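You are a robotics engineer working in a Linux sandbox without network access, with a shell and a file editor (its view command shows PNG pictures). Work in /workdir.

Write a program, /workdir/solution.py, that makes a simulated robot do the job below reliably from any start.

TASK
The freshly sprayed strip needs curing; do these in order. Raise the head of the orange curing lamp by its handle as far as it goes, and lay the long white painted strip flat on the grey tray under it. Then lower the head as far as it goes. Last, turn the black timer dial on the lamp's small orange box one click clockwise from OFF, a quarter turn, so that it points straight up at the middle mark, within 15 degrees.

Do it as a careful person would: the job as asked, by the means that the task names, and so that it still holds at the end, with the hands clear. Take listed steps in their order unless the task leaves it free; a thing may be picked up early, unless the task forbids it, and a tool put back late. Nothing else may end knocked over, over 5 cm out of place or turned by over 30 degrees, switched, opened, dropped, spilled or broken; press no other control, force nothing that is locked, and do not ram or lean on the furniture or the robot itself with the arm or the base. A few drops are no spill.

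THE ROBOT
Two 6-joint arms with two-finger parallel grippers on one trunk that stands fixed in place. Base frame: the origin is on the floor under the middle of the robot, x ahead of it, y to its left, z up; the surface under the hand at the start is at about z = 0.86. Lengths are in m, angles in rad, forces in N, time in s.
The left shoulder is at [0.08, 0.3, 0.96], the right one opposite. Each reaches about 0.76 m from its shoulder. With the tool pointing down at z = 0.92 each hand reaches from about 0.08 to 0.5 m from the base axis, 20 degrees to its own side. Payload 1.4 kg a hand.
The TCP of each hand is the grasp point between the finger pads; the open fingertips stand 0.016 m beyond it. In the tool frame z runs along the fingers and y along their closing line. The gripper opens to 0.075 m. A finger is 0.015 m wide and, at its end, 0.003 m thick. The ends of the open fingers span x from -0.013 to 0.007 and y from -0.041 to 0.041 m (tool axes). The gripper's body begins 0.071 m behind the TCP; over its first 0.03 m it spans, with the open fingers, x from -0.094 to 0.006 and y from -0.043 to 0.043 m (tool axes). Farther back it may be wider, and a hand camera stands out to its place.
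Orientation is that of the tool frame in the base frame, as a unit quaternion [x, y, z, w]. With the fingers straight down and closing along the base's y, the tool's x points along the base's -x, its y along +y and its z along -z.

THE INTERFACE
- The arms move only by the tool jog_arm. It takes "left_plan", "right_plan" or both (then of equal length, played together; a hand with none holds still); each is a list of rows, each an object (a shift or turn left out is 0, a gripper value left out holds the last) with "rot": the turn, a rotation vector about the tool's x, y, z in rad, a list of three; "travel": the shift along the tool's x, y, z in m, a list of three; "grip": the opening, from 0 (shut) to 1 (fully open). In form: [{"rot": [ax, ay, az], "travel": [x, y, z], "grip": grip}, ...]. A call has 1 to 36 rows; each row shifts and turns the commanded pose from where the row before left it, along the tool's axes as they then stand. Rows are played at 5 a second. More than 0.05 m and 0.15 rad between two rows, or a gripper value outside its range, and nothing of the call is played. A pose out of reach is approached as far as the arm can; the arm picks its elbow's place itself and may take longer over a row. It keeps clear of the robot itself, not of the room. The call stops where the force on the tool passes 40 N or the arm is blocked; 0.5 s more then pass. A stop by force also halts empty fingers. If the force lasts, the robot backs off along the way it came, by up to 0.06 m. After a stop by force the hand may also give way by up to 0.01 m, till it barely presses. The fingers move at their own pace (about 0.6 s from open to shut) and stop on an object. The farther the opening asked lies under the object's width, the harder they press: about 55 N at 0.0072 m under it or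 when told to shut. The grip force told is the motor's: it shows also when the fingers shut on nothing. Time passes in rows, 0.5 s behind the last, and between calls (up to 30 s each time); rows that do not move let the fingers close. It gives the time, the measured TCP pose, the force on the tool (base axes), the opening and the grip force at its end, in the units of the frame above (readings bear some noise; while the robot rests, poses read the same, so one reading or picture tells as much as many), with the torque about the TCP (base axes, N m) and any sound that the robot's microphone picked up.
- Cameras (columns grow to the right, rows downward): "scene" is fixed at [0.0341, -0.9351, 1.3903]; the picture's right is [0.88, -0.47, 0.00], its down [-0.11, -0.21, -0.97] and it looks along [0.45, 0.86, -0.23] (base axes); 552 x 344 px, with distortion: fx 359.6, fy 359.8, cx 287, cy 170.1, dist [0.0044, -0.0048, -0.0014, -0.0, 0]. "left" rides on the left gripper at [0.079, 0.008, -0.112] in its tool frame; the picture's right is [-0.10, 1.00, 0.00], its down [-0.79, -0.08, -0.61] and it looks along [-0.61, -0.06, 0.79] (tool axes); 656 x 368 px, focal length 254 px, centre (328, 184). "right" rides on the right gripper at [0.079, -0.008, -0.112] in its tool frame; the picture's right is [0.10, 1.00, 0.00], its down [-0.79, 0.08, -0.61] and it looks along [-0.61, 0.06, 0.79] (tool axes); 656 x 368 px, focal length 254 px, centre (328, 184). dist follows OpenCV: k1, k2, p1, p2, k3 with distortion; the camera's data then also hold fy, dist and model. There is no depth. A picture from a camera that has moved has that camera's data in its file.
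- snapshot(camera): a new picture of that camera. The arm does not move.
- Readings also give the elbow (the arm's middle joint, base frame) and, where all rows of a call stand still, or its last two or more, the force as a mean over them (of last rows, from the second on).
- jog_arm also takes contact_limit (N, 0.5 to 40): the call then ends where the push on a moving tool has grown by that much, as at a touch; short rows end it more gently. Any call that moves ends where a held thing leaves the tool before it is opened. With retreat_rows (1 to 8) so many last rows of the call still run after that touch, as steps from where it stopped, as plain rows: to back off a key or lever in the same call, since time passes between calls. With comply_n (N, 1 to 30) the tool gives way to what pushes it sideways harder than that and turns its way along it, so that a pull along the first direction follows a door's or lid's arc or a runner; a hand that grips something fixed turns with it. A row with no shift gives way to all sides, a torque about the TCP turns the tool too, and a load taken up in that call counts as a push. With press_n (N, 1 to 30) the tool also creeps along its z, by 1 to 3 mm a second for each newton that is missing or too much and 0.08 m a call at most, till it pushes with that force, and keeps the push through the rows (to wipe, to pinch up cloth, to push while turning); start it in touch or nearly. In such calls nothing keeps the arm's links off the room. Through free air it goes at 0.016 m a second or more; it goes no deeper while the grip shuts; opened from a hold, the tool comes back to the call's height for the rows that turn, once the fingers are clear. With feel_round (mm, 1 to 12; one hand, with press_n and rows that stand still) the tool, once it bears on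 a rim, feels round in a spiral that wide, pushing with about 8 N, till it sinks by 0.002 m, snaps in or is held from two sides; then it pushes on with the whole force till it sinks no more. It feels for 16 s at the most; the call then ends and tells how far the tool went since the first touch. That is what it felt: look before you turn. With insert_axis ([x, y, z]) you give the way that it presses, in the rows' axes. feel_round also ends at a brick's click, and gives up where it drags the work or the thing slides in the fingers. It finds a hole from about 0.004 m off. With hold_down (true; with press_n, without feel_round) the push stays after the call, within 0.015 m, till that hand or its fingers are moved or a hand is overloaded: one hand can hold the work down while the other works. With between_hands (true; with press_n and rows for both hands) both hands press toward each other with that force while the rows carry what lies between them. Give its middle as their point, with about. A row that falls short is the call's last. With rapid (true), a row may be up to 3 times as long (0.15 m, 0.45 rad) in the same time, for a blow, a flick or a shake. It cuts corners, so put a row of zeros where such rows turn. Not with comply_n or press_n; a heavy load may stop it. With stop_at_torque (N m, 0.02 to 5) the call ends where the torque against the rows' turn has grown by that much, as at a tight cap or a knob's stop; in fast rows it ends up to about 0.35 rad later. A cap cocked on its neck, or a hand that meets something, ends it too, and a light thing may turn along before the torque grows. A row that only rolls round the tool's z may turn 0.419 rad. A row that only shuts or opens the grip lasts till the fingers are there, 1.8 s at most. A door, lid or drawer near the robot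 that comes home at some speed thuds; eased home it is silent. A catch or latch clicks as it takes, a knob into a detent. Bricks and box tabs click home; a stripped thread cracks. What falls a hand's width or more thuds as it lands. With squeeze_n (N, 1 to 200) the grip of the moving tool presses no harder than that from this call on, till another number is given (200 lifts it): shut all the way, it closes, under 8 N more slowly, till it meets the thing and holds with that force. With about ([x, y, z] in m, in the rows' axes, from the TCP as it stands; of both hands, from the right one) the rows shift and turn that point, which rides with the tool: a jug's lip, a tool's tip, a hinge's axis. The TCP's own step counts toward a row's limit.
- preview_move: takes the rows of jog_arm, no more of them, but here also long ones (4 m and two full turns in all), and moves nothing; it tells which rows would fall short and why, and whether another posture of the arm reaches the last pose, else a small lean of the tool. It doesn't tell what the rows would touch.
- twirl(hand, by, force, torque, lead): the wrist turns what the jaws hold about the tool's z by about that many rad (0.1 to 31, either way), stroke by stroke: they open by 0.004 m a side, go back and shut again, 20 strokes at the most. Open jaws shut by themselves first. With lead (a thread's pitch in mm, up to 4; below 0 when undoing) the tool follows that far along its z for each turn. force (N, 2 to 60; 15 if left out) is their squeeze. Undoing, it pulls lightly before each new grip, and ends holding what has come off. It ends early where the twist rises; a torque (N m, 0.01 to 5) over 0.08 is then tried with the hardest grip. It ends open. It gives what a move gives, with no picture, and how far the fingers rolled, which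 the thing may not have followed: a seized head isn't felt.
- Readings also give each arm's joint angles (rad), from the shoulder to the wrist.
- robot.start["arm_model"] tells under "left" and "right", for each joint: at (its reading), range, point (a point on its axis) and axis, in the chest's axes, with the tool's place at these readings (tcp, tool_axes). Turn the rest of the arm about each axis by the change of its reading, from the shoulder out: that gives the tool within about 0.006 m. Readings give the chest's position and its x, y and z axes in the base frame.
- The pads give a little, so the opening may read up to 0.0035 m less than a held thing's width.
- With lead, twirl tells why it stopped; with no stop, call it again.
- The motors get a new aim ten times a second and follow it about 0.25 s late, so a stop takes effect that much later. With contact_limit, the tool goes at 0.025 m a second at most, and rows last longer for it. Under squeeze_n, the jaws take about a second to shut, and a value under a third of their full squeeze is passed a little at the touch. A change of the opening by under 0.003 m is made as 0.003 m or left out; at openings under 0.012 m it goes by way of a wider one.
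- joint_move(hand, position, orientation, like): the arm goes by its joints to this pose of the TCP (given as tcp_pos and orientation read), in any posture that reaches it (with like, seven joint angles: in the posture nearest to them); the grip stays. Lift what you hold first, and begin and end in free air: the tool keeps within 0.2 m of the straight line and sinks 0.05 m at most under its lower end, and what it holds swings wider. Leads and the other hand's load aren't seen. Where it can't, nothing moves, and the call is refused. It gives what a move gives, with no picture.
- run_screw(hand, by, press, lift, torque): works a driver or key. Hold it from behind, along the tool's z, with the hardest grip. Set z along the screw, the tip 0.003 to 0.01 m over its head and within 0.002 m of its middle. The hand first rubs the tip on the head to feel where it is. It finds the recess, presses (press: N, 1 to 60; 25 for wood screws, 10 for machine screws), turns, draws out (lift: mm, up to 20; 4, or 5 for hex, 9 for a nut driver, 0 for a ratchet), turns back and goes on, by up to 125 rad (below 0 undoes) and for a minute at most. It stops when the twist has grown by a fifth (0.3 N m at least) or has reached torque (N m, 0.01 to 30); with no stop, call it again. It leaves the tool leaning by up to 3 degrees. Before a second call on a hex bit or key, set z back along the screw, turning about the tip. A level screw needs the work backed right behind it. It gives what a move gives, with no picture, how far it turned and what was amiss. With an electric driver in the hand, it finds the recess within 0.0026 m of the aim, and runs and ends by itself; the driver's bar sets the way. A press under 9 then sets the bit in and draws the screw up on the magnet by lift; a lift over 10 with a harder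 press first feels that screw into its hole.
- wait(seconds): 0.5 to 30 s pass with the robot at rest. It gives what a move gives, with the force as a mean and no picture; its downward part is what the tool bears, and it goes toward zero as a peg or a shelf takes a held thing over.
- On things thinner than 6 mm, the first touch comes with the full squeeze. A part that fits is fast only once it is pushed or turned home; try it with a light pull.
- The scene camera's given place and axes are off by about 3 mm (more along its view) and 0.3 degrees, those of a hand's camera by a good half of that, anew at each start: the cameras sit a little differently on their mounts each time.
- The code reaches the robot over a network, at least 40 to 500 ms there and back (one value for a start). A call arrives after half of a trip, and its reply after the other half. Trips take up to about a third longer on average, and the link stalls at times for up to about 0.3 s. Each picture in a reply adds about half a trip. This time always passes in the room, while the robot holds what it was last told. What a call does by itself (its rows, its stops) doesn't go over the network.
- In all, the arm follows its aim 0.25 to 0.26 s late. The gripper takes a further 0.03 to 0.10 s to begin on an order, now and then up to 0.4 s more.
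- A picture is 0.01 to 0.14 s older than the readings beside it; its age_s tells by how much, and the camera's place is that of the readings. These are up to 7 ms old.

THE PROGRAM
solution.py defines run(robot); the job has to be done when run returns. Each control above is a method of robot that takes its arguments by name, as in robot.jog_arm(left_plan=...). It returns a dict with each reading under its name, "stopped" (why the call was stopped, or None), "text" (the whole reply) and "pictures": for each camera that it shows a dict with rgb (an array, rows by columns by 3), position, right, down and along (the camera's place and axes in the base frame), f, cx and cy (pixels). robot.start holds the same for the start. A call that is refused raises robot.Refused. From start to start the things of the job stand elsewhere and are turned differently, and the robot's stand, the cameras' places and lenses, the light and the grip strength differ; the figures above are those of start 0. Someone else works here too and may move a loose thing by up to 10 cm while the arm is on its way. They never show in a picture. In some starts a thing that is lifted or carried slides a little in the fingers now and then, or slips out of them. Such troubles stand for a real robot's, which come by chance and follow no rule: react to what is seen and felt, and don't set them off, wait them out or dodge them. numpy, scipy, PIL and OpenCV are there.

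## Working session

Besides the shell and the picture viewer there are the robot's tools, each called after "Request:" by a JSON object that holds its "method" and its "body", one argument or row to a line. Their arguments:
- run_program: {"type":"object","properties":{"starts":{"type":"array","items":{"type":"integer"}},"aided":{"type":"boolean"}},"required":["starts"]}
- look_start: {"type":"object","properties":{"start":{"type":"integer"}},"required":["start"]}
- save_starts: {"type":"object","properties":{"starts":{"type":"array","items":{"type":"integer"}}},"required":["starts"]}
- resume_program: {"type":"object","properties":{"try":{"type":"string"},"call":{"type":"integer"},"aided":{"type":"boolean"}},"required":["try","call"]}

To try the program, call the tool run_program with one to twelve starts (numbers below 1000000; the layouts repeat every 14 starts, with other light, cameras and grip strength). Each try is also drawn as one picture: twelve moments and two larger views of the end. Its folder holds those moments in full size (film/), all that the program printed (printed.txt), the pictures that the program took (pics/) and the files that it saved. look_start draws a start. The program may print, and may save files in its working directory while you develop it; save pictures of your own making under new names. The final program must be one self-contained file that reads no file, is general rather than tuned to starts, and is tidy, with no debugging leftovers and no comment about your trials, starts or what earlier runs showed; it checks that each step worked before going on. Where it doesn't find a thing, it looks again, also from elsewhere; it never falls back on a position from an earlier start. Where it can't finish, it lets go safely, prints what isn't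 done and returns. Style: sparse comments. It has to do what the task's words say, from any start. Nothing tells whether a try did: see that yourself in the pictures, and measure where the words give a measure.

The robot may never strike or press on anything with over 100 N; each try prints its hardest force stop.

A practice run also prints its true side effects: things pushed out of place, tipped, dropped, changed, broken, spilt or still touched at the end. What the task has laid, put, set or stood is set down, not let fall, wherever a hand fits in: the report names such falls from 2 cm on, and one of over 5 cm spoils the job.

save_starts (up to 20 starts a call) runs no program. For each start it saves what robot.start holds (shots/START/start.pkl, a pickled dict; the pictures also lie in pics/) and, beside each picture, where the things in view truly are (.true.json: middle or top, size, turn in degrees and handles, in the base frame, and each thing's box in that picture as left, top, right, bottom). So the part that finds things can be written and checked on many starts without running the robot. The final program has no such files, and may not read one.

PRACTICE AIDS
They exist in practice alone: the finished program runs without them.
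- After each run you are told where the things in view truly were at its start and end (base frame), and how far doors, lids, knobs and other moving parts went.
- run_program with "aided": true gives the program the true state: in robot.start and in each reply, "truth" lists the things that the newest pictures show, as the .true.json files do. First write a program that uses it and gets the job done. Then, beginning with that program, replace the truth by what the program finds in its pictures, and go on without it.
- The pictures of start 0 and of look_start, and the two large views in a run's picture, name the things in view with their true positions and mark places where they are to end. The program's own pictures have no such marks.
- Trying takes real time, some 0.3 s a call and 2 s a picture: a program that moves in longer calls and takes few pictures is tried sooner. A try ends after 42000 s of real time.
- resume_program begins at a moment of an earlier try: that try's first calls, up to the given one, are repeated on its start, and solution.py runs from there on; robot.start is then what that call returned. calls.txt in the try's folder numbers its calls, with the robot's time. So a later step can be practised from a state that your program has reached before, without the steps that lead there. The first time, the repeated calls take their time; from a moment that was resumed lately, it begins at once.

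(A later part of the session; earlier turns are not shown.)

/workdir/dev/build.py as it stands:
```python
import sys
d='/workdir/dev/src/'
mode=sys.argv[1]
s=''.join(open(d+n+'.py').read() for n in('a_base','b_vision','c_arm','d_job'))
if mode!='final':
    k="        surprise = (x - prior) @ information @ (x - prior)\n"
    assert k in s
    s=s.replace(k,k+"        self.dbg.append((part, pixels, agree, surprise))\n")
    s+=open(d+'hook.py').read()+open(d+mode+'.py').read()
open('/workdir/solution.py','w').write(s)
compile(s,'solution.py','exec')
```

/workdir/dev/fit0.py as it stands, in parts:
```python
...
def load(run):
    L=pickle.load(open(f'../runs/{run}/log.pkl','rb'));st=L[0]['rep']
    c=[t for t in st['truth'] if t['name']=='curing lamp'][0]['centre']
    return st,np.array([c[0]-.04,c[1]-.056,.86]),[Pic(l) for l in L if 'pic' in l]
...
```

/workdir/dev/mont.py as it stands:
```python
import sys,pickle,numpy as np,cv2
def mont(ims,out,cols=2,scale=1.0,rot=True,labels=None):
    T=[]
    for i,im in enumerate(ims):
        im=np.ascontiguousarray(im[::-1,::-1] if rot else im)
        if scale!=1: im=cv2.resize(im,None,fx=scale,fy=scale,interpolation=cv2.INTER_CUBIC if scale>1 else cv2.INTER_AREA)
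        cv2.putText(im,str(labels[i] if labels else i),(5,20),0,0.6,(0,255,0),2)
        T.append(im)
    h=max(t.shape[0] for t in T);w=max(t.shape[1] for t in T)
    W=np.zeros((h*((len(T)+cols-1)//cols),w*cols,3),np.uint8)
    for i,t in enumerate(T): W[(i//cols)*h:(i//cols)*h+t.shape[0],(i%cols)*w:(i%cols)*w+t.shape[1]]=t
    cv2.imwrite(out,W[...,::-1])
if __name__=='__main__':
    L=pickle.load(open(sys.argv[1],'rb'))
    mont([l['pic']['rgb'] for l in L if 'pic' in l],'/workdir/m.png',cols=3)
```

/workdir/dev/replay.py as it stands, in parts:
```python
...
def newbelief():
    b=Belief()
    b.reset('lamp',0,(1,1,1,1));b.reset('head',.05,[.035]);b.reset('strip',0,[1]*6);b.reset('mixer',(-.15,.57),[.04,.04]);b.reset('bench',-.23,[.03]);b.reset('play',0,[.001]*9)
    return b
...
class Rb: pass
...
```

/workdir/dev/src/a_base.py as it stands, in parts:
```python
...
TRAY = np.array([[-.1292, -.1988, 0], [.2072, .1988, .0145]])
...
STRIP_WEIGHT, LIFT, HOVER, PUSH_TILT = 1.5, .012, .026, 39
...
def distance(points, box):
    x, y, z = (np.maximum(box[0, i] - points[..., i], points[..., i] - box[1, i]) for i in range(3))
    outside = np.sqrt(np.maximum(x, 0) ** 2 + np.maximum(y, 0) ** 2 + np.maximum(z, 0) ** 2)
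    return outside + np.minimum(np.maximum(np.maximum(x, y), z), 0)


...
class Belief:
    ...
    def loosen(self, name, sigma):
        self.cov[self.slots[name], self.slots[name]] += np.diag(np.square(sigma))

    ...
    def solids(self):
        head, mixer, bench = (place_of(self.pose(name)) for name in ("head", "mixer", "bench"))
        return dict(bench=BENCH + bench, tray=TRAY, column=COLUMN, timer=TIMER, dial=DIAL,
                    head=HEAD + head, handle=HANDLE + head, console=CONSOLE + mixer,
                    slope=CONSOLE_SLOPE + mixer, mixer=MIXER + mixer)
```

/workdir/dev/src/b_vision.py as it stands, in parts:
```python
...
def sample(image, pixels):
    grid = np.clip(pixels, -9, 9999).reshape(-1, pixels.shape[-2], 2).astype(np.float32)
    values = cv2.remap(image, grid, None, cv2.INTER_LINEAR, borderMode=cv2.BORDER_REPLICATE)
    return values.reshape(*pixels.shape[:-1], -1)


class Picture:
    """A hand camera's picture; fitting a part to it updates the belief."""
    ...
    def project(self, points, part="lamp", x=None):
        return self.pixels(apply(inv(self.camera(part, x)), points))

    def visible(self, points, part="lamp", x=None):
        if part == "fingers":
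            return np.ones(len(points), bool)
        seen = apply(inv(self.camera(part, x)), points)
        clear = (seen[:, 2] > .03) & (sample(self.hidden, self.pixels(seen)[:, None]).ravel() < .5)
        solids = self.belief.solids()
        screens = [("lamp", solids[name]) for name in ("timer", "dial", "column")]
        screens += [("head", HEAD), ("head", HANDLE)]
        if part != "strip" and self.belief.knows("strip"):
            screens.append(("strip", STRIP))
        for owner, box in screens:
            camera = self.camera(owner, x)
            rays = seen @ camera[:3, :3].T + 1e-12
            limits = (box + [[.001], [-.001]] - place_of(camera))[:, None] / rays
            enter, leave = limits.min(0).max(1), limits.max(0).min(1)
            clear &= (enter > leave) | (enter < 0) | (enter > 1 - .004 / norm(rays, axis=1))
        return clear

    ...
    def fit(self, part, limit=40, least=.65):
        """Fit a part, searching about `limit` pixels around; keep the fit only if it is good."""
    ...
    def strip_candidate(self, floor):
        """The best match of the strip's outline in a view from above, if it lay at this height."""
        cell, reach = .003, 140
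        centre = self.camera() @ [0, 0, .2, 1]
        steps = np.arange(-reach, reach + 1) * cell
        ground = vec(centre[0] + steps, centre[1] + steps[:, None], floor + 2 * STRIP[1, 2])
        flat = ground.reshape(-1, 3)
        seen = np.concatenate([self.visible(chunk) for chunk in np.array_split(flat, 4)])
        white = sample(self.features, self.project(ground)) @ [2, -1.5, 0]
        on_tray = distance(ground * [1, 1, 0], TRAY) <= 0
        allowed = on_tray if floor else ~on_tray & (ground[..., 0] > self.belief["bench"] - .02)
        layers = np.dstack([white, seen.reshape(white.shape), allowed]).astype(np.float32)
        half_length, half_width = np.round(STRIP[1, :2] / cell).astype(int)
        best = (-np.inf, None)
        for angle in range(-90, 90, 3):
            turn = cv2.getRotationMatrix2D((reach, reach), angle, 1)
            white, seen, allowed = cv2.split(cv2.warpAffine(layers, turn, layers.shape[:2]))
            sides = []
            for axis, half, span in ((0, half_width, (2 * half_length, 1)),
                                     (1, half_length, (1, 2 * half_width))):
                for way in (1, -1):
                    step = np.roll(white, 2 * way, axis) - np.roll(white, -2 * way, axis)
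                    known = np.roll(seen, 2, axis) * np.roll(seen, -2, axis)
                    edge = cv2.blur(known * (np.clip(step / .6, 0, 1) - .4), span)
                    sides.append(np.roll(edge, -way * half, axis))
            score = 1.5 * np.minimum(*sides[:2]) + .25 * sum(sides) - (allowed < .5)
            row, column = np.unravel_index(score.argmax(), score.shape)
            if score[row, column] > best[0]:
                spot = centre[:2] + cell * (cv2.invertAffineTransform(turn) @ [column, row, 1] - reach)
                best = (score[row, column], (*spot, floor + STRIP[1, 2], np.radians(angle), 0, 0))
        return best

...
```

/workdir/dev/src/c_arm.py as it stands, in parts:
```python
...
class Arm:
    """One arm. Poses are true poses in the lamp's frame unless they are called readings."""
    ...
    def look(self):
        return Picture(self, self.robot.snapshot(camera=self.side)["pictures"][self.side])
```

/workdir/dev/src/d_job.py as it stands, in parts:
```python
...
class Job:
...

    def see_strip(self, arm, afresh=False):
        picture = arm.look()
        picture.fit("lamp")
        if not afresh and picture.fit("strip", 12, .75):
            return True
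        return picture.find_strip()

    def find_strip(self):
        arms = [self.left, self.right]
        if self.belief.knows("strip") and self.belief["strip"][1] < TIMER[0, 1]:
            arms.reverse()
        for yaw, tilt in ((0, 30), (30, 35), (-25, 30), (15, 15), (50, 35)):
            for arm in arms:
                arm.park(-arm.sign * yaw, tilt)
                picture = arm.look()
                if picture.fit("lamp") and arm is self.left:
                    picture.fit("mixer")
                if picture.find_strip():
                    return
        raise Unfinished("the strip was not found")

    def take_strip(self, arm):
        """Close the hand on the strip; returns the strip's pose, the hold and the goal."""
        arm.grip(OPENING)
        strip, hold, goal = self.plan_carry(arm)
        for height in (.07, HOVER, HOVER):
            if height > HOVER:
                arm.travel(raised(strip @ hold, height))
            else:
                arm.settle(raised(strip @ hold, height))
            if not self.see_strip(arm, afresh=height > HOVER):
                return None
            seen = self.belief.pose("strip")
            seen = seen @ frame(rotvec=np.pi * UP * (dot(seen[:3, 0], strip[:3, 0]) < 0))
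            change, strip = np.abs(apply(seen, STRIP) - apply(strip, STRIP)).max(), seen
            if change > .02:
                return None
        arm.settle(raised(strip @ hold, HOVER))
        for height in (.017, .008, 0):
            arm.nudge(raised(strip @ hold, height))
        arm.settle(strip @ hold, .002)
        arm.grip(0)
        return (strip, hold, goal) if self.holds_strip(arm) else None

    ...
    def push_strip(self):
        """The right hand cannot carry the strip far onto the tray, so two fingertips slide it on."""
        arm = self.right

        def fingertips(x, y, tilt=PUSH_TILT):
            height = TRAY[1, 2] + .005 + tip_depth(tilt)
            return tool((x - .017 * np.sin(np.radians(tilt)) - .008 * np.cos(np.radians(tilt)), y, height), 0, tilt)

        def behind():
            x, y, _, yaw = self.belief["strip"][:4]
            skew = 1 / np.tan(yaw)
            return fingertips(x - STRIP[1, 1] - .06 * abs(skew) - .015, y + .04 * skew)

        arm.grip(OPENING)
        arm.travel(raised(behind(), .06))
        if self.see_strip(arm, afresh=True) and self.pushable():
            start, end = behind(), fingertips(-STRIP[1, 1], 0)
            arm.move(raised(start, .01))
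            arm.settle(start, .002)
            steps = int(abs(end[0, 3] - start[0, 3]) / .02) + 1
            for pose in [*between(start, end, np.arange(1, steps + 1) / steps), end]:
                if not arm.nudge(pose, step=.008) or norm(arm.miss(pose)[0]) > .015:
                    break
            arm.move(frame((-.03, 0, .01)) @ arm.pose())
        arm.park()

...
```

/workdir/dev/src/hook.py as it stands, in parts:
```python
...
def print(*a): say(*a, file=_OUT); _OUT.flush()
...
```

Request:
{"method": "run_program", "body": {
  "starts": [2],
  "aided": true
}}

```text
start 2: the program ran to its end; ended at 262 s after 116 calls; force stops 1, the hardest at 40 N; side effects: none; picture: runs/011_start2/film.png
truly, at the start (base frame, m): curing lamp head middle [0.729, -0.17, 1.206], slid to 0.055 (shut 0.0, open 0.1); sprayed toe strip middle [0.6, 0.257, 0.869], turned -10.0 degrees; curing tray top [0.69, -0.17, 0.875], turned -90.0 degrees; curing timer middle [0.559, 0.087, 0.92], turned to -0.0 degrees (shut 0.0, open 180.0); bare filler strip middle [0.61, -0.51, 0.869], turned -180.0 degrees; brush drawer middle [0.623, 0.15, 0.674], slid to 0.0 (shut 0.0, open 0.32); standoff drawer middle [0.623, -0.45, 0.674], slid to 0.0 (shut 0.0, open 0.32); spray button middle [0.485, -0.663, 0.93], slid to -0.0 (shut 0.0, open 0.004); booth fan switch middle [0.479, -0.663, 1.025], turned to 0.0 degrees (shut 0.0, open 90.0); curing lamp middle [0.73, -0.114, 1.127], turned -90.0 degrees; paint mixer middle [0.69, 0.57, 0.995], turned -90.0 degrees
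truly, at the end (base frame, m): curing lamp head middle [0.729, -0.17, 1.261], slid to 0.0003 (shut 0.0, open 0.1); sprayed toe strip middle [0.6, 0.257, 0.869], turned -10.0 degrees; curing tray top [0.69, -0.17, 0.875], turned -90.0 degrees; curing timer middle [0.559, 0.087, 0.92], turned to 0.0 degrees (shut 0.0, open 180.0)
truly, parts that move: curing lamp head slides from 0 (shut) to 100 (open) mm: 55 at the start, 0.3 to 55.2 on the way, 0.3 at the end; curing timer turns from 0 (shut) to 180 (open) degrees: -0 at the start, -0 to -0 on the way, 0 at the end; brush drawer slides from 0 (shut) to 320 (open) mm: 0 at the start, 0 to 0 on the way, 0 at the end; standoff drawer slides from 0 (shut) to 320 (open) mm: 0 at the start, 0 to 0 on the way, 0 at the end; spray button slides from 0 (shut) to 4 (open) mm: -0 at the start, -0 to -0 on the way, -0 at the end; booth fan switch turns from 0 (shut) to 90 (open) degrees: 0 at the start, 0 to 0 on the way, 0 at the end; mixer stop button slides from 0 (shut) to 4 (open) mm: -0 at the start, -0 to -0 on the way, -0 at the end; mixer start button slides from 0 (shut) to 4 (open) mm: -0 at the start, -0 to -0 on the way, -0 at the end
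```

```bash
cd /workdir; awk '/^UP/,0' runs/011_start2/dev.txt | cut -c1-150 | head -40; cd dev; cat show.py; python3 show.py '011_start2' 6 7 8 9
```

```text
UP
  r t40.3 n17 at [-399.7  -80.3  218.1] lag [0.1 1.4 0.1] [-0.5  0.1  0.4] F [1.7 1.2 3.1] w44.5  
>> find_strip
  l t41.8 n4 at [-386.9  416.1  215.9] lag [ 0.3 -4.4 -2.5] [-0.2  0.1 -0.4] F [-0.6  1.7 -1.5] w75.0  
    pic 6 lamp OK q0.88 n156 s2 [ 689.9 -166.2  859.9] [0.5]
    pic 6 mixer OK q0.88 n48 s0 [-174.6  589.5] []
    pic 6 strip OK q1.00 n82 s0 [-87.9 426.    9.4] [-10.3   0.    0.1]
>> carry_strip
>> take_strip
  l t46.5 n3 at [-398.5  415.6  218.1] lag [ 0.3 -4.4 -2.3] [-0.2  0.1 -0.4] F [-0.3  0.8 -2.3] w75.0  
>> plan_carry
   hold [-11.2   0.   12.2] tilt 31 goal [-206.1  133.9    9.5] [  0.    0.  -89.3]
  l t51.0 n13 at [-98.4 418.4  94.2] lag [ 0.7 -9.6  2.6] [ 0.  -0.3  0. ] F [-8.6  0.2 -2.8] w75.0  
>> see_strip
    pic 7 lamp OK q0.95 n76 s3 [ 690.7 -168.1  859.8] [0.2]
    pic 7 strip FAIL q0.72 n80 s1 [310.6 719.2   9.5] [3. 0. 0.]
  l t55.2 n3 at [-99.4 421.   93.8] lag [ 0.8 -9.4  2.7] [ 0.  -0.3  0. ] F [-6.3 -0.8 -2.1] w75.0  
  l t56.7 n4 at [-99.6 422.2 122.5] lag [ 0.3 -8.2  0.4] [ 0.  -0.3  0. ] F [-3.5 -1.1 -1.2] w75.0  
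  l t60.0 n13 at [-395.2  415.4  219.6] lag [ 3.8 -4.9 -1.6] [-0.5 -0.3 -0.5] F [2.2 1.2 2.4] w75.0  
>> find_strip
  l t61.5 n4 at [-395.9  415.3  219.4] lag [ 3.1 -5.1 -1.8] [-0.5 -0.2 -0.6] F [ 0.7 -1.1  1.7] w75.0  
    pic 8 lamp OK q0.85 n162 s0 [ 690.7 -168.1  859.8] [0.2]
    pic 8 mixer OK q0.92 n50 s0 [-175.5  590.2] []
    pic 8 strip OK q1.00 n82 s1 [-88.8 426.5   9.4] [-10.2   0.    0.1]
>> carry_strip
>> take_strip
  l t65.5 n3 at [-396.4  414.9  219.2] lag [ 3.  -5.1 -1.9] [-0.5 -0.1 -0.6] F [ 1.2 -1.5  1.6] w75.0  
>> plan_carry
   hold [-11.4   0.   12.2] tilt 31 goal [-206.2  133.6    9.5] [  0.    0.  -89.2]
  l t70.0 n13 at [-102.8  420.9   90.8] lag [-2.8 -7.6 -0.8] [-0.1 -0.5 -0.1] F [-8.2  0.5 -2. ] w75.0  
>> see_strip
    pic 9 lamp OK q0.95 n79 s1 [ 690.6 -168.   859.7] [0.2]
    pic 9 strip FAIL q0.70 n82 s3 [329.5 724.2   9.5] [0. 0. 0.]
  l t73.8 n3 at [-102.5  420.9   90.8] lag [-2.6 -7.4 -0.7] [-0.1 -0.5 -0.1] F [-7.3 -0.4 -1.8] w75.0  
  l t75.2 n4 at [-100.1  421.   121.9] lag [-0.4 -7.3 -0.6] [-0.1 -0.6 -0. ] F [-4.7  0.  -2. ] w75.0  
  l t78.6 n13 at [-395.9  414.9  220.1] lag [ 3.3 -5.3 -1.1] [-0.3 -0.6 -0.6] F [1.8 0.2 1.3] w75.0  
>> find_strip
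  l t80.1 n4 at [-398.2  415.2  219.3] lag [ 1.  -5.  -1.9] [-0.2 -0.1 -0.5] F [-0.2 -1.2 -0.7] w75.0  
    pic 10 lamp OK q0.89 n157 s0 [ 690.7 -168.   859.7] [0.2]
    pic 10 mixer OK q0.92 n49 s0 [-175.7  590.2] []
import pickle,sys,numpy as np,cv2
sys.path.insert(0,'/workdir/dev')
from mont import mont
import glob
run=sorted(glob.glob('/workdir/runs/'+sys.argv[1]))[-1]
P=pickle.load(open(run+'/log.pkl','rb'))['pics']
idx=[int(a) for a in sys.argv[2:]] or list(range(len(P)))
ims=[]
for i in idx:
    im=P[i]['pic']['rgb'].copy()
    for part,px,ag,_ in P[i]['dbg']:
        for u,g in zip(px,ag): cv2.circle(im,tuple((u*16).round().astype(int)),18,(0,255,0) if g else (255,0,255),-1,cv2.LINE_AA,4)
    ims.append(im)
mont(ims,'/workdir/m.png',cols=2 if len(idx)<=4 else 3 if len(idx)<=12 else 4,scale=1 if len(idx)<=6 else .8 if len(idx)<=12 else .6,labels=idx)
```

View /workdir/m.png

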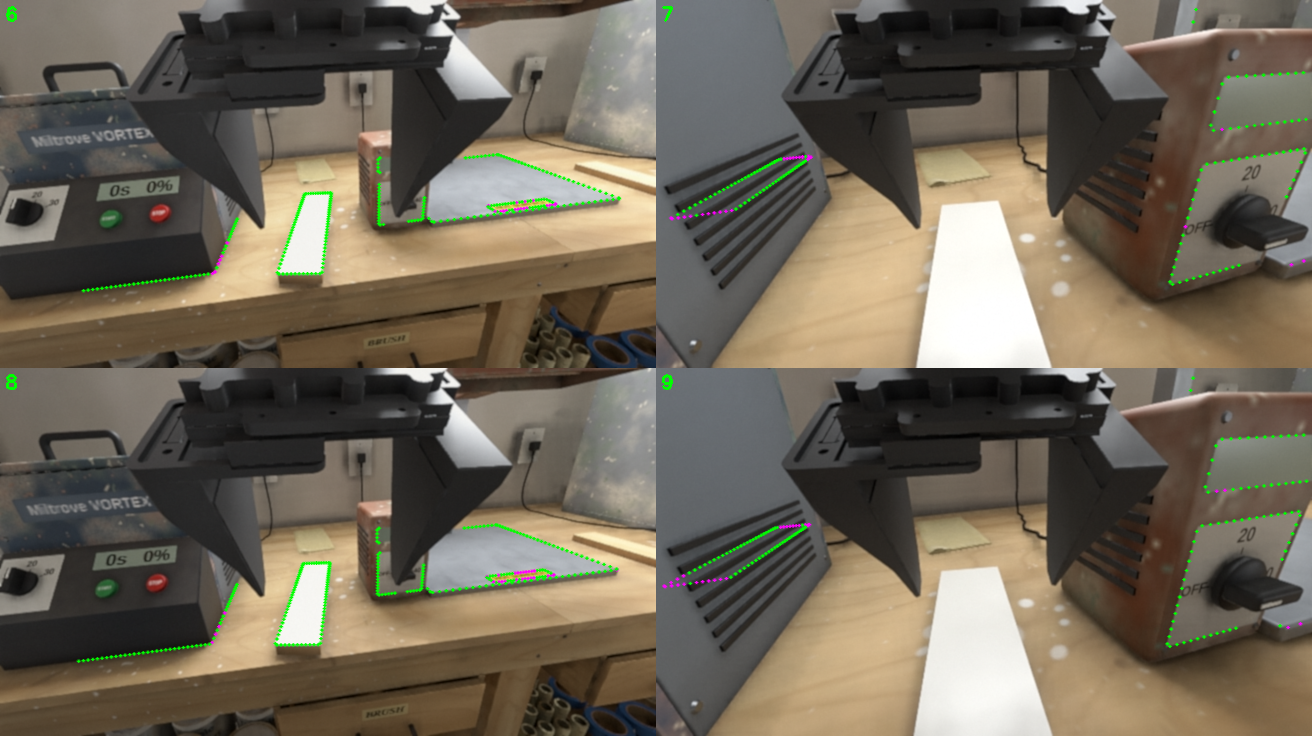

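```bash
cd /workdir/dev; cat > col.py <<'E'
from replay import *
import glob
for f in sorted(glob.glob('../runs/00[79]*/log.pkl'))+['../runs/011_start2/log.pkl','../runs/010_start1/log.pkl']:
    D=pickle.load(open(f,'rb'));P=D['pics'];rb=Rb();rb.start=dict(pickle.load(open('../shots/9/start.pkl','rb')));b=newbelief();A={s:Arm(rb,s,b) for s in('left','right')}
    tr=[p['rep'].get('truth') for p in P if p['rep'].get('truth')]
    if not tr: continue
    T={t['name']:t for x in tr[:3] for t in x}
    p=P[2];b.x,b.cov=P[3]['x'].copy(),P[3]['cov'].copy();b.slots=P[3]['slots'];a=A[p['side']];a.reply=p['rep'];pic=Picture(a,p['pic']);pic.fit('lamp')
    c=T['curing lamp']['centre'];O=np.array([c[0]-.04,c[1]-.056,.86]);out=[]
    for name,pt in(('strip',np.array(T['sprayed toe strip']['centre'])-O+[0,0,.01]),('filler',(-.08,-.34,.019)),('bench',(-.18,0,0)),('tray',(0,0,.015))):
        pts=np.array(pt)+np.array([[d,0,0] for d in np.linspace(-.03,.03,7)]);v=pic.visible(pts)
        out.append('%s %s'%(name,np.median(sample(pic.features,pic.project(pts)[None])[0][v],0) if v.any() else '-'))
    print(f[8:-8],*out,'pct',np.percentile(pic.features[...,0],[50,90]))
E
python3 col.py 2>&1 | grep -v Warn
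```

```text
007_start0 strip [ 5.46 -0.04 -0.02] filler [5.35 0.21 0.03] bench [4.88 0.44 0.16] tray [ 5.06 -0.06 -0.02] pct [4.65 5.11]
007_start1 strip [5.57 0.   0.  ] filler [5.48 0.24 0.02] bench [5.03 0.51 0.19] tray [ 5.25 -0.    0.  ] pct [4.94 5.3 ]
007_start11 strip [5.48 0.03 0.  ] filler [5.45 0.22 0.03] bench [4.97 0.5  0.17] tray [ 5.15  0.01 -0.01] pct [4.67 5.22]
007_start12 strip [ 5.45  0.   -0.02] filler [5.38 0.21 0.02] bench [4.91 0.44 0.14] tray [ 5.07 -0.06 -0.05] pct [4.59 5.14]
007_start2 strip [ 5.57 -0.   -0.  ] filler [5.51 0.16 0.  ] bench [5.03 0.44 0.15] tray [ 5.23 -0.06 -0.02] pct [4.73 5.29]
007_start23 strip [ 5.57  0.   -0.  ] filler [5.44 0.25 0.05] bench [4.95 0.49 0.17] tray [ 5.15 -0.02 -0.01] pct [4.84 5.24]
007_start3 strip [5.56 0.01 0.01] filler [5.45 0.27 0.08] bench [4.95 0.44 0.17] tray [ 5.12 -0.06 -0.01] pct [4.77 5.22]
007_start37 strip [ 5.55  0.   -0.01] filler [5.48 0.23 0.03] bench [4.96 0.47 0.16] tray [ 5.17 -0.05 -0.03] pct [4.84 5.28]
009_start11 strip [5.48 0.03 0.  ] filler [5.45 0.21 0.02] bench [4.97 0.5  0.17] tray [ 5.14  0.01 -0.01] pct [4.67 5.22]
009_start2 strip [ 5.57  0.   -0.  ] filler [5.52 0.16 0.  ] bench [5.05 0.43 0.15] tray [ 5.23 -0.06 -0.02] pct [4.74 5.29]
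011_start2 strip [ 5.57 -0.   -0.  ] filler [5.51 0.18 0.01] bench [5.04 0.44 0.15] tray [ 5.23 -0.06 -0.02] pct [4.73 5.29]
```

```bash
cd /workdir/dev; python3 - <<'E'
s=open('src/b_vision.py').read()
s=s.replace('''        white = sample(self.features, self.project(ground)) @ [2, -1.5, 0]
        on_tray = distance(ground * [1, 1, 0], TRAY) <= 0
        allowed = on_tray if floor else ~on_tray & (ground[..., 0] > self.belief["bench"] - .02)
        layers = np.dstack([white, seen.reshape(white.shape), allowed]).astype(np.float32)
''','''        features, seen = sample(self.features, self.project(ground)), seen.reshape(ground.shape[:2])
        white = (features[..., 0] > np.percentile(self.features[..., 0], 70)) & (features[..., 1] < .13)
        on_tray = distance(ground * [1, 1, 0], TRAY) <= 0
        allowed = on_tray if floor else ~on_tray & (ground[..., 0] > self.belief["bench"] - .02)
        layers = np.dstack([features @ [2, -1.5, 0], seen, seen * (white - .6), allowed]).astype(np.float32)
''')
s=s.replace('''            white, seen, allowed = cv2.split(''','''            pale, seen, white, allowed = cv2.split(''')
s=s.replace('''np.roll(white, 2 * way, axis) - np.roll(white, -2 * way, axis)''','''np.roll(pale, 2 * way, axis) - np.roll(pale, -2 * way, axis)''')
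s=s.replace('''            score = 1.5 * np.minimum(*sides[:2]) + .25 * sum(sides) - (allowed < .5)
''','''            allowed *= cv2.blur(white, (2 * half_length, 2 * half_width)) > .05
            score = 1.5 * np.minimum(*sides[:2]) + .25 * sum(sides) - (allowed < .5)
''')
s=s.replace('''for name in ("timer", "dial", "column")]''','''for name in ("timer", "dial", "column")]
        if part != "mixer":
            screens += [("lamp", solids[name]) for name in ("console", "mixer")]''')
open('src/b_vision.py','w').write(s)
s=open('src/d_job.py').read()
a=s.index('    def see_strip'); b=s.index('    def find_strip')
s=s[:a]+'''    def see_strip(self, arm):
        picture = arm.look()
        picture.fit("lamp")
        self.belief.loosen("strip", (.002, .002, 0, .01, 0, 0))
        return picture.fit("strip", 20, .75)

'''+s[b:]
s=s.replace(", afresh=height > HOVER","").replace(", afresh=True","")
open('src/d_job.py','w').write(s)
E
python3 build.py x3
```

```text
(no output)
```

Request:
{"method": "run_program", "body": {
  "starts": [2],
  "aided": true
}}

```text
start 2: the program ran to its end; ended at 493 s after 342 calls; force stops 3, the hardest at 40 N; side effects: none; picture: runs/012_start2/film.png
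truly, at the start (base frame, m): curing lamp head middle [0.729, -0.17, 1.206], slid to 0.055 (shut 0.0, open 0.1); sprayed toe strip middle [0.6, 0.257, 0.869], turned -10.0 degrees; curing tray top [0.69, -0.17, 0.875], turned -90.0 degrees; curing timer middle [0.559, 0.087, 0.92], turned to -0.0 degrees (shut 0.0, open 180.0); bare filler strip middle [0.61, -0.51, 0.869], turned -180.0 degrees; brush drawer middle [0.623, 0.15, 0.674], slid to 0.0 (shut 0.0, open 0.32); standoff drawer middle [0.623, -0.45, 0.674], slid to 0.0 (shut 0.0, open 0.32); spray button middle [0.485, -0.663, 0.93], slid to -0.0 (shut 0.0, open 0.004); booth fan switch middle [0.479, -0.663, 1.025], turned to 0.0 degrees (shut 0.0, open 90.0); curing lamp middle [0.73, -0.114, 1.127], turned -90.0 degrees; paint mixer middle [0.69, 0.57, 0.995], turned -90.0 degrees
truly, at the end (base frame, m): curing lamp head middle [0.729, -0.17, 1.26], slid to 0.0007 (shut 0.0, open 0.1); sprayed toe strip middle [0.69, -0.217, 0.884], turned -106.0 degrees; curing tray top [0.69, -0.17, 0.875], turned -90.0 degrees; curing timer middle [0.559, 0.087, 0.92], turned to 0.0 degrees (shut 0.0, open 180.0)
truly, parts that move: curing lamp head slides from 0 (shut) to 100 (open) mm: 55 at the start, 0.2 to 55.2 on the way, 0.7 at the end; curing timer turns from 0 (shut) to 180 (open) degrees: -0 at the start, -0 to -0 on the way, 0 at the end; brush drawer slides from 0 (shut) to 320 (open) mm: 0 at the start, 0 to 0 on the way, 0 at the end; standoff drawer slides from 0 (shut) to 320 (open) mm: 0 at the start, 0 to 0 on the way, 0 at the end; spray button slides from 0 (shut) to 4 (open) mm: -0 at the start, -0 to -0 on the way, -0 at the end; booth fan switch turns from 0 (shut) to 90 (open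) degrees: 0 at the start, 0 to 0 on the way, 0 at the end; mixer stop button slides from 0 (shut) to 4 (open) mm: -0 at the start, -0 to -0 on the way, -0 at the end; mixer start button slides from 0 (shut) to 4 (open) mm: -0 at the start, -0 to -0 on the way, -0 at the end
```

```bash
cd /workdir; awk '/^UP/,0' runs/012_start2/dev.txt | cut -c1-150 | head -130
```

```text
UP
  r t41.8 n19 at [-398.1  -80.1  219.9] lag [2.4 0.3 1.8] [-0.1  0.2  0.2] F [1.5 1.6 3.3] w44.5  
>> find_strip
  l t43.4 n4 at [-388.4  417.4  215.3] lag [-0.7 -4.1 -3.1] [-0.1  0.3 -0. ] F [ 0.2  0.3 -1.6] w75.0  
    pic 6 lamp OK q0.87 n153 s2 [ 690.9 -166.9  859.9] [0.4]
    pic 6 mixer OK q0.89 n47 s0 [-174.3  590.5] []
    pic 6 strip OK q1.00 n82 s0 [-87.9 426.1   9.6] [-10.3   0.1  -0. ]
>> carry_strip
>> take_strip
  l t48.7 n3 at [-399.4  415.6  217.7] lag [-0.6 -4.1 -3. ] [-0.1  0.3 -0. ] F [-0.3 -1.  -0.7] w75.0  
>> plan_carry
   hold [-11.5   0.   12.2] tilt 31 goal [-206.2  133.7    9.5] [  0.    0.  -89.3]
  l t53.1 n13 at [-102.6  422.    93. ] lag [-3.5 -6.2  1.2] [-0.  -0.2  0.2] F [-6.2 -0.1 -0.5] w75.0  
>> see_strip
    pic 7 lamp OK q0.95 n78 s5 [ 691.3 -168.   859.5] [0.3]
    pic 7 strip OK q1.00 n52 s1 [-89.7 427.1   9.8] [-10.3   0.    0.1]
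  l t55.7 n3 at [-97.3 428.9  49.3] lag [ 0.2 -6.4  2.6] [-0.1 -0.4  0.4] F [ 0.4 -0.7  2.2] w75.0  
  l t56.8 n2 at [-100.4  429.9   44. ] lag [ 0.7 -5.7 -1.5] [0.  0.  0.5] F [ 2.5 -0.8  0.3] w75.0  
  l t57.9 n2 at [-102.1  429.6   41. ] lag [-0.4 -5.3 -8.6] [0.2 0.8 0.1] F [ 2.6  0.1 -0.7] w75.0  
  l t58.9 n2 at [-101.8  429.5   45.3] lag [ -1.3  -5.  -11.3] [ 0.2  1.1 -0.1] F [ 6.7 -0.4  0.6] w75.0  
  l t60.0 n2 at [-102.8  429.3   45.3] lag [ -3.2  -4.8 -14.1] [ 0.2  1.5 -0.2] F [ 0.7 -0.4 -2.7] w75.0  
  l t61.1 n2 at [-101.5  429.1   51.1] lag [ -3.7  -4.9 -11.1] [ 0.1  1.4 -0.2] F [ 2.1 -0.2 -1.1] w75.0  
>> see_strip
    pic 8 lamp OK q0.98 n47 s3 [ 691.4 -168.3  859.7] [0.3]
    pic 8 strip OK q1.00 n58 s0 [-90.1 427.3   9.9] [-10.2   0.    0.2]
  l t63.4 n2 at [-100.9  429.    50.4] lag [-3.3 -5.2 -8.8] [-0.   1.1 -0.2] F [ 3.5  0.8 -0.4] w75.0  
  l t64.4 n2 at [-100.2  429.4   49.8] lag [-2.2 -5.1 -7.1] [-0.2  0.6 -0.3] F [ 0.5  0.  -0.9] w75.0  
  l t65.5 n2 at [-100.7  429.3   49.6] lag [-1.6 -5.2 -5.6] [-0.4  0.3 -0.3] F [3.2 0.1 0.6] w75.0  
  l t66.6 n2 at [-101.5  430.    49.2] lag [-1.8 -4.6 -4.6] [ 0.1  0.2 -0. ] F [1.6 0.4 0.8] w75.0  
>> see_strip
    pic 9 lamp OK q0.98 n46 s2 [ 691.3 -168.5  859.7] [0.3]
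    pic 9 strip OK q1.00 n58 s0 [-90.4 427.4   9.9] [-10.2   0.    0.2]
  l t68.7 n2 at [-101.6  430.1   49. ] lag [-1.8 -3.9 -3.8] [0.1 0.1 0.1] F [ 0.5 -0.8  0.1] w75.0  
  l t69.8 n2 at [-101.1  429.9   44.5] lag [-1.3 -3.4  1.5] [ 0.2 -0.2  0.2] F [ 1.3 -0.3  2.3] w75.0  
  l t70.9 n2 at [-99.6 429.6  32.4] lag [ 0.6 -3.1  3.7] [ 0.2 -0.5  0.2] F [ 0.  -0.1  1.3] w75.0  
  l t72.0 n2 at [-101.9  427.8   19.3] lag [ 0.3 -4.8  0.8] [-0.1 -0.2 -0.1] F [-6.4  0.4  0.6] w75.0  
  l t73.1 n2 at [-102.   429.2   19.4] lag [-0.1 -5.1 -2. ] [-0.4  0.1 -0.2] F [-3.7 -0.1 -0.2] w75.0  
  l t74.2 n2 at [-101.7  429.2   19.2] lag [-0.2 -5.4 -5. ] [-0.4  0.3 -0.1] F [ 1.4  0.5 -0.8] w75.0  
  l t75.3 n2 at [-102.2  429.2   19.3] lag [-0.7 -5.7 -7.9] [-0.3  0.6 -0.1] F [ 2.2  0.2 -0.7] w75.0  
  l t76.4 n2 at [-102.3  429.1   19.4] lag [ -1.4  -6.1 -10.7] [-0.3  0.9 -0.1] F [ 3.7 -0.4 -0.6] w75.0  
  l t77.5 n2 at [-101.8  429.6   20.9] lag [ -1.6  -5.9 -12. ] [-0.1  1.   0. ] F [ 5.4 -0.1  0. ] w75.0  
  l t79.0 n3 at [-102.7  429.3   20.9] lag [ -2.5  -6.2 -12. ] [-0.2  1.1 -0.1] F [-0.6 -0.5  0.8] w65.5  
>> plan_route
  l t81.3 n2 at [-106.3  427.3   24. ] lag [ -9.7  -1.7 -18.3] [ 0.2  3.1 -0. ] F [-4.2  0.2 -3.8] w65.5  
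  l t82.4 n2 at [-103.4  426.7   27.3] lag [-12.   -1.8 -23.8] [ 0.3  4.  -0. ] F [-0.2  0.6 -5.2] w65.5  
  l t83.5 n2 at [-102.1  426.1   28.1] lag [-14.   -2.1 -28.8] [0.4 4.8 0. ] F [ 0.6  0.6 -3.7] w65.5  
  l t84.6 n2 at [-96.2 426.1  36.8] lag [-11.   -1.7 -25.2] [0.4 4.  0. ] F [ 5.   0.2 -2.4] w65.5  
  l t87.5 n11 at [-188.1  482.8   34.9] lag [ -6.   -4.2 -17.9] [0.3 3.  0.5] F [ 5.3  0.5 -2.9] w65.5  
  l t90.4 n11 at [-211.6  433.1   39.6] lag [-5.4 -0.3 -9.7] [0.9 1.2 0.7] F [-4.   0.7 -3.3] w65.5  
  l t91.5 n2 at [-213.2  432.6   36.7] lag [-5.1 -1.9 -8.3] [0.6 1.2 0.5] F [-4.9 -0.3 -2.4] w65.5  
  l t95.4 n16 at [-217.6  217.4   40.1] lag [-9.2  0.9 -9.4] [ 1.3  2.  -0.3] F [-4.8  3.5 -3.3] w65.5  
  l t96.5 n2 at [-216.4  217.1   38.6] lag [-5.8 -1.3 -6.1] [0.5 1.2 0.1] F [-3.1  2.  -1.4] w65.5  
  l t97.6 n2 at [-216.9  218.1   35.8] lag [-4.6 -1.6 -5.3] [0.6 0.9 0.1] F [-0.4 -0.2 -1.1] w65.5  
  l t99.5 n6 at [-209.6  141.3   33.8] lag [-5.9 -1.  -8.3] [1.2 1.1 0.4] F [-7.   4.8 -4.4] w65.5  
  l t100.6 n2 at [-207.7  143.4   34.6] lag [-7.3 -2.8 -7.9] [1.3 1.2 0.1] F [-5.6  3.1 -3.4] w65.5  
  l t102.4 n5 at [-209.6  142.1   22.2] lag [-3.3 -3.1  2.5] [ 0.3  0.3 -0.4] F [ 6.3 -3.3  3.4] w65.7  
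  l t104.7 n3 at [-209.2  142.9   22.2] lag [-2.9 -2.3  2.5] [ 0.4  0.3 -0.3] F [ 0.4 -1.3  0.1] w75.0  
  l t106.2 n4 at [-206.6  140.8   52.2] lag [-0.6 -4.3  1.5] [-0.3 -0.4  0. ] F [-2.3  1.1 -0.8] w75.0  
  l t110.6 n16 at [-396.2  413.4  220.9] lag [ 2.5 -7.1 -0.9] [-0.5 -0.  -0.6] F [ 0.4 -1.   0.8] w75.0  
>> find_strip
  r t112.1 n4 at [-399.7  -80.   217.9] lag [ 0.8  0.4 -0.2] [0.  0.3 0.4] F [2.3 0.2 3. ] w44.5  
    pic 10 lamp OK q0.90 n206 s1 [ 690.9 -168.5  859.7] [0.2]
    pic 10 strip OK q1.00 n82 s0 [-207.2  131.5    9.4] [-89.6  -0.1  -0. ]
>> carry_strip
>> take_strip
  r t116.3 n3 at [-400.2  -80.5  217.8] lag [ 0.   0.5 -0.2] [ 0.2 -0.  -0.2] F [1.6 0.9 2.7] w74.5  
>> plan_carry
   hold [-30.3   0.   12.1] tilt 33 goal [-89.3 -16.6  24. ] [ 0.   0.  65.5]
  r t120.9 n16 at [-205.4   99.    95.4] lag [ 1.5 -2.1  3.9] [-0.1 -0.7 -0.7] F [-6.5 -2.1 -2.8] w74.5  
>> see_strip
    pic 11 lamp OK q0.79 n33 s2 [ 690.9 -168.2  859.9] [0.2]
    pic 11 strip OK q1.00 n56 s0 [-206.9  132.1    9.5] [-89.5  -0.1   0. ]
  r t123.2 n3 at [-206.5  102.1   50.8] lag [ 1.6 -1.8  7.1] [-0.2 -0.9 -0.6] F [1.6 0.8 1.7] w74.5  
  r t124.3 n2 at [-206.7  102.5   47.9] lag [ 1.4 -1.1  7.5] [-0.  -0.8 -0.4] F [-0.2 -0.1  1.6] w74.5  
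>> see_strip
    pic 12 lamp OK q0.81 n36 s0 [ 690.8 -168.3  860. ] [0.2]
    pic 12 strip OK q0.97 n62 s1 [-206.5  132.7    9.3] [-89.5  -0.1   0.1]
>> see_strip
    pic 13 lamp OK q0.75 n36 s0 [ 690.9 -168.3  859.9] [0.2]
    pic 13 strip OK q1.00 n62 s0 [-206.5  132.7    9.2] [-89.5  -0.2   0.1]
  r t127.6 n2 at [-205.7  103.4   37.2] lag [ 1.9 -0.1  6.4] [ 0.1 -0.9 -0.3] F [3.5 0.6 1.9] w74.5  
  r t128.7 n2 at [-206.5  102.8   29.9] lag [1.5 0.3 7.1] [ 0.3 -1.  -0.2] F [ 0.4 -0.7  2.3] w74.5  
  r t129.8 n2 at [-205.2  103.1   22.9] lag [2.6 1.  8.8] [ 0.3 -0.9 -0. ] F [-1.1 -0.2  2. ] w74.5  
  r t130.9 n2 at [-207.   102.2   18.6] lag [1.7 0.8 6. ] [ 0.2 -0.6  0.1] F [1.1 0.4 0.9] w74.5  
  r t132.0 n2 at [-206.9  101.9   18.6] lag [1.  0.3 3.3] [ 0.1 -0.2  0.1] F [-2.3 -0.9 -0.3] w74.5  
  r t133.1 n2 at [-205.   102.4   18.7] lag [2.2 0.5 0.8] [ 0.  -0.3 -0.1] F [-0.2  0.4  1.2] w74.5  
  r t134.2 n2 at [-205.4  102.9   18.9] lag [ 2.9  1.  -1.5] [-0.  -0.5 -0.2] F [3.2 1.2 0.4] w74.5  
  r t135.3 n2 at [-209.5  100.9   18.5] lag [-0.3 -0.5 -4.3] [-0.4  0.4 -0.2] F [-1.5 -0.5 -1. ] w74.5  
  r t136.4 n2 at [-206.9  101.7   19.1] lag [-1.  -1.2 -6.4] [-0.6  0.7 -0.2] F [ 0.5  0.6 -2. ] w74.5  
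  r t137.9 n3 at [-206.6  101.4   19.1] lag [-0.7 -1.5 -6.4] [-0.6  0.5 -0.2] F [ 0.4 -0.6 -0.7] w65.7  
>> plan_route
  r t140.4 n3 at [-206.5  101.7   40.3] lag [ -2.6  -3.  -14. ] [-1.4  1.7 -0. ] F [-1.2 -0.4 -3.9] w65.7  
  r t141.5 n2 at [-205.8  102.    41.4] lag [ -4.3  -5.1 -19.4] [-2.   2.3 -0.1] F [ 1.2  0.1 -4.5] w65.7  
  r t142.6 n2 at [-204.3  103.4   47.3] lag [ -4.8  -5.6 -19.1] [-2.3  2.4 -0.3] F [ 0.6 -0.5 -3.4] w65.7  
  r t144.5 n6 at [-195.    34.4   48.7] lag [ -3.2  -2.9 -15.6] [-2.   1.7 -0.5] F [-1.5  0.3 -5.1] w65.7  
  r t146.3 n6 at [-181.    -7.    53.8] lag [ -3.2  -1.7 -10.4] [-1.6  1.5 -0.2] F [-3.9 -0.4 -3.4] w65.7  
  r t147.4 n2 at [-181.5   -7.8   53.7] lag [-2.  -1.2 -5.9] [-1.1  1.  -0.2] F [-3.2 -0.1 -3.8] w65.7  
  r t148.5 n2 at [-183.1   -8.2   51. ] lag [-1.9 -0.3 -4.2] [-0.7  0.7 -0.1] F [-1.7  0.5 -1.6] w65.7  
  r t150.4 n6 at [-135.3  -29.9   51. ] lag [-4.9 -0.7 -5.7] [-0.6  1.3  0.2] F [-1.4 -0.3 -1.4] w65.7  
  r t152.3 n6 at [-103.1  -42.2   50.1] lag [-5.4  0.2 -7.5] [-0.7  1.4  0.1] F [-2.5 -0.5 -2.9] w65.7  
  r t153.3 n2 at [-102.7  -42.9   48.7] lag [-6.2  1.4 -6.9] [-0.8  1.2  0.2] F [-8.7 -0.3 -3.1] w65.7  
  r t155.0 n5 at [-104.1  -43.4   32.8] lag [-2.3  0.7 -1.3] [-0.3  0.5  0. ] F [ 6.5 -0.2  2.5] w65.7  
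  r t156.5 n3 at [-104.3  -43.3   32.7] lag [-2.5  0.8 -1.4] [-0.3  0.5  0. ] F [-3.1  0.1 -1.1] w75.0  
  r t158.0 n4 at [-101.   -42.7   71.1] lag [1.  1.4 6.1] [-0.2 -0.9  0.1] F [-8.4  0.2 -1.7] w75.0  
  r t161.8 n13 at [-397.9  -81.9  215.3] lag [ 2.3 -0.7 -3.1] [ 0.3 -0.5  0.2] F [ 2.2 -0.8  0. ] w75.0  
>> find_strip
  r t163.3 n4 at [-398.4  -81.1  215.4] lag [ 1.7  0.1 -3. ] [ 0.4 -0.4  0.3] F [-0.3 -1.6 -2. ] w75.0  
    pic 14 lamp OK q0.90 n172 s0 [ 690.9 -168.3  860. ] [0.2]
    pic 14 strip OK q1.00 n59 s0 [-90.6 -13.7  23.9] [65.8  0.1  0. ]
>> push_strip
  r t166.9 n3 at [-398.4  -80.8  215.5] lag [ 1.8  0.2 -2.8] [ 0.4 -0.4  0.3] F [-0.6 -1.8 -2.1] w75.0  
  r t169.6 n10 at [-186.4    2.5   97.6] lag [-4.  -1.8 -0.2] [-0.   0.1  0.2] F [-4.7 -3.3 -0.7] w75.0  
>> see_strip
    pic 15 lamp OK q0.94 n189 s9 [ 691.2 -168.3  859.8] [0.2]
    pic 15 strip OK q1.00 n66 s0 [-91.  -14.1  23.9] [65.6  0.2 -0. ]
  r t171.9 n3 at [-181.1    4.1   54.1] lag [2.  0.1 6.4] [ 0.2 -0.6  0.2] F [ 1.7 -0.4  1.5] w75.0  
  r t173.0 n2 at [-182.9    4.    37.4] lag [2.3 0.  6.1] [ 0.4 -0.6  0.1] F [-1.8 -0.9  0.5] w75.0  
  r t174.5 n4 at [-166.3    6.1   34.5] lag [0.1 2.6 2.9] [ 0.4 -0.8  0.1] F [-4.  -0.9 -0.6] w75.0  
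  r t176.0 n4 at [-147.8    3.    35.6] lag [-2.6  2.7  0.7] [ 0.2 -0.2  0.2] F [-5.7 -0.2 -1.1] w75.0  
  r t177.5 n4 at [-128.2    4.1   38.3] lag [-4.7  4.4  1.1] [0.4 0.7 0.2] F [-6.2 -0.1 -1. ] w75.0  
  r t179.0 n4 at [-107.2    0.9   38.3] lag [-4.8  3.6  1.7] [0.4 0.7 0.2] F [-3.8 -1.3  1.3] w75.0  
  r t180.5 n4 at [-89.6   3.4  38.2] lag [-6.5  5.8  2.1] [0.4 0.7 0.3] F [-7.4 -0.5 -1.4] w75.0  
  r t181.9 n4 at [-69.   -0.4  38.5] lag [-6.5  4.8  2.8] [0.5 0.6 0.3] F [-7.9 -0.1 -0.7] w75.0  
  r t183.4 n4 at [-48.7  -0.8  37.8] lag [-5.3  4.   2.9] [0.5 0.5 0.3] F [-8.2 -1.5 -1.6] w75.0  
  r t184.5 n2 at [-48.1  -0.5  38.3] lag [-3.5  3.5  3.4] [0.7 0.3 0.3] F [-7.7 -1.6 -0.9] w75.0  
  r t185.8 n3 at [-75.9  -1.3  43.8] lag [ 2.3 -0.7 -4.5] [-0.2  0.4  0.1] F [6.5 1.5 1. ] w75.0  
  r t189.9 n14 at [-396.7  -78.4  219.8] lag [3.2 2.9 1.6] [ 0.1 -0.4  0.3] F [1.7 1.6 2.7] w75.0  
>> find_strip
  r t191.5 n4 at [-397.5  -78.9  219.3] lag [2.5 2.4 1.1] [ 0.1 -0.4  0.3] F [1.8 0.9 3.5] w75.0  
    pic 16 lamp OK q0.91 n169 s3 [ 691.2 -168.5  859.8] [0.2]
```

```bash
cd /workdir; grep "strip OK\|strip FAIL\|>> c\|>> pu\|hold\|stopped" runs/012_start2/dev.txt | cut -c1-120 | sed -n '14,40p'; cd dev; python3 show.py '012_start2' 8 12 15 16
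```

```text
    pic 14 strip OK q1.00 n59 s0 [-90.6 -13.7  23.9] [65.8  0.1  0. ]
>> push_strip
    pic 15 strip OK q1.00 n66 s0 [-91.  -14.1  23.9] [65.6  0.2 -0. ]
    pic 16 strip OK q1.00 n63 s0 [ -1.2 -47.1  24. ] [73.7  0.1  0. ]
>> carry_strip
   hold [-106.4    0.    11.9] tilt 37 goal [-61.6 -14.7  24. ] [ 0.   0.  66.1]
    pic 17 strip FAIL q0.49 n74 s30 [ -1.2 -47.1  24. ] [73.7  0.1  0. ]
    pic 18 strip OK q1.00 n57 s0 [ -1.5 -48.   24. ] [73.8  0.1 -0. ]
>> carry_strip
   hold [-107.3    0.    11.9] tilt 37 goal [-76.8 -12.4  24. ] [ 0.   0.  69.9]
    pic 19 strip OK q1.00 n73 s2 [ -1.7 -46.1  24.3] [73.4  0.1 -0. ]
    pic 20 strip OK q1.00 n70 s1 [  0.3 -45.7  24.1] [73.6  0.1 -0. ]
    pic 21 strip OK q0.96 n57 s1 [ -1.3 -46.   24.1] [73.5  0.1  0. ]
  r t252.9 n99 at [-186.2 -297.6   25.6] lag [ 211.7 -219.1 -193.5] [ -3.9 -19.8  63.9] F [-3.4  3.7  0.1] w74.8 stopped
    pic 22 strip OK q1.00 n61 s0 [ -0.9 -46.8  24. ] [73.8  0.1  0. ]
>> carry_strip
   hold [-108.3    0.    11.9] tilt 37 goal [-47.1 -17.6  24. ] [ 0.   0.  62.8]
    pic 23 strip FAIL q0.49 n73 s28 [ -0.9 -46.8  24. ] [73.8  0.1  0. ]
    pic 24 strip OK q1.00 n62 s0 [ -0.4 -46.   24. ] [73.8  0.1  0. ]
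>> carry_strip
   hold [-107.8    0.    11.9] tilt 37 goal [-64.7 -13.8  24. ] [ 0.   0.  67.1]
    pic 25 strip OK q1.00 n72 s0 [ -1.5 -45.6  24. ] [73.5  0.  -0. ]
    pic 26 strip OK q1.00 n71 s1 [  0.5 -45.3  24. ] [73.6  0.   0. ]
    pic 27 strip OK q0.97 n62 s1 [ -1.1 -45.6  24. ] [73.6  0.   0. ]
    pic 28 strip OK q0.99 n72 s1 [ -9.  -53.4  23.7] [74.   0.1  0. ]
>> carry_strip
   hold [-100.8    0.    11.9] tilt 37 goal [-68.  -13.9  24. ] [ 0.   0.  67.8]
```

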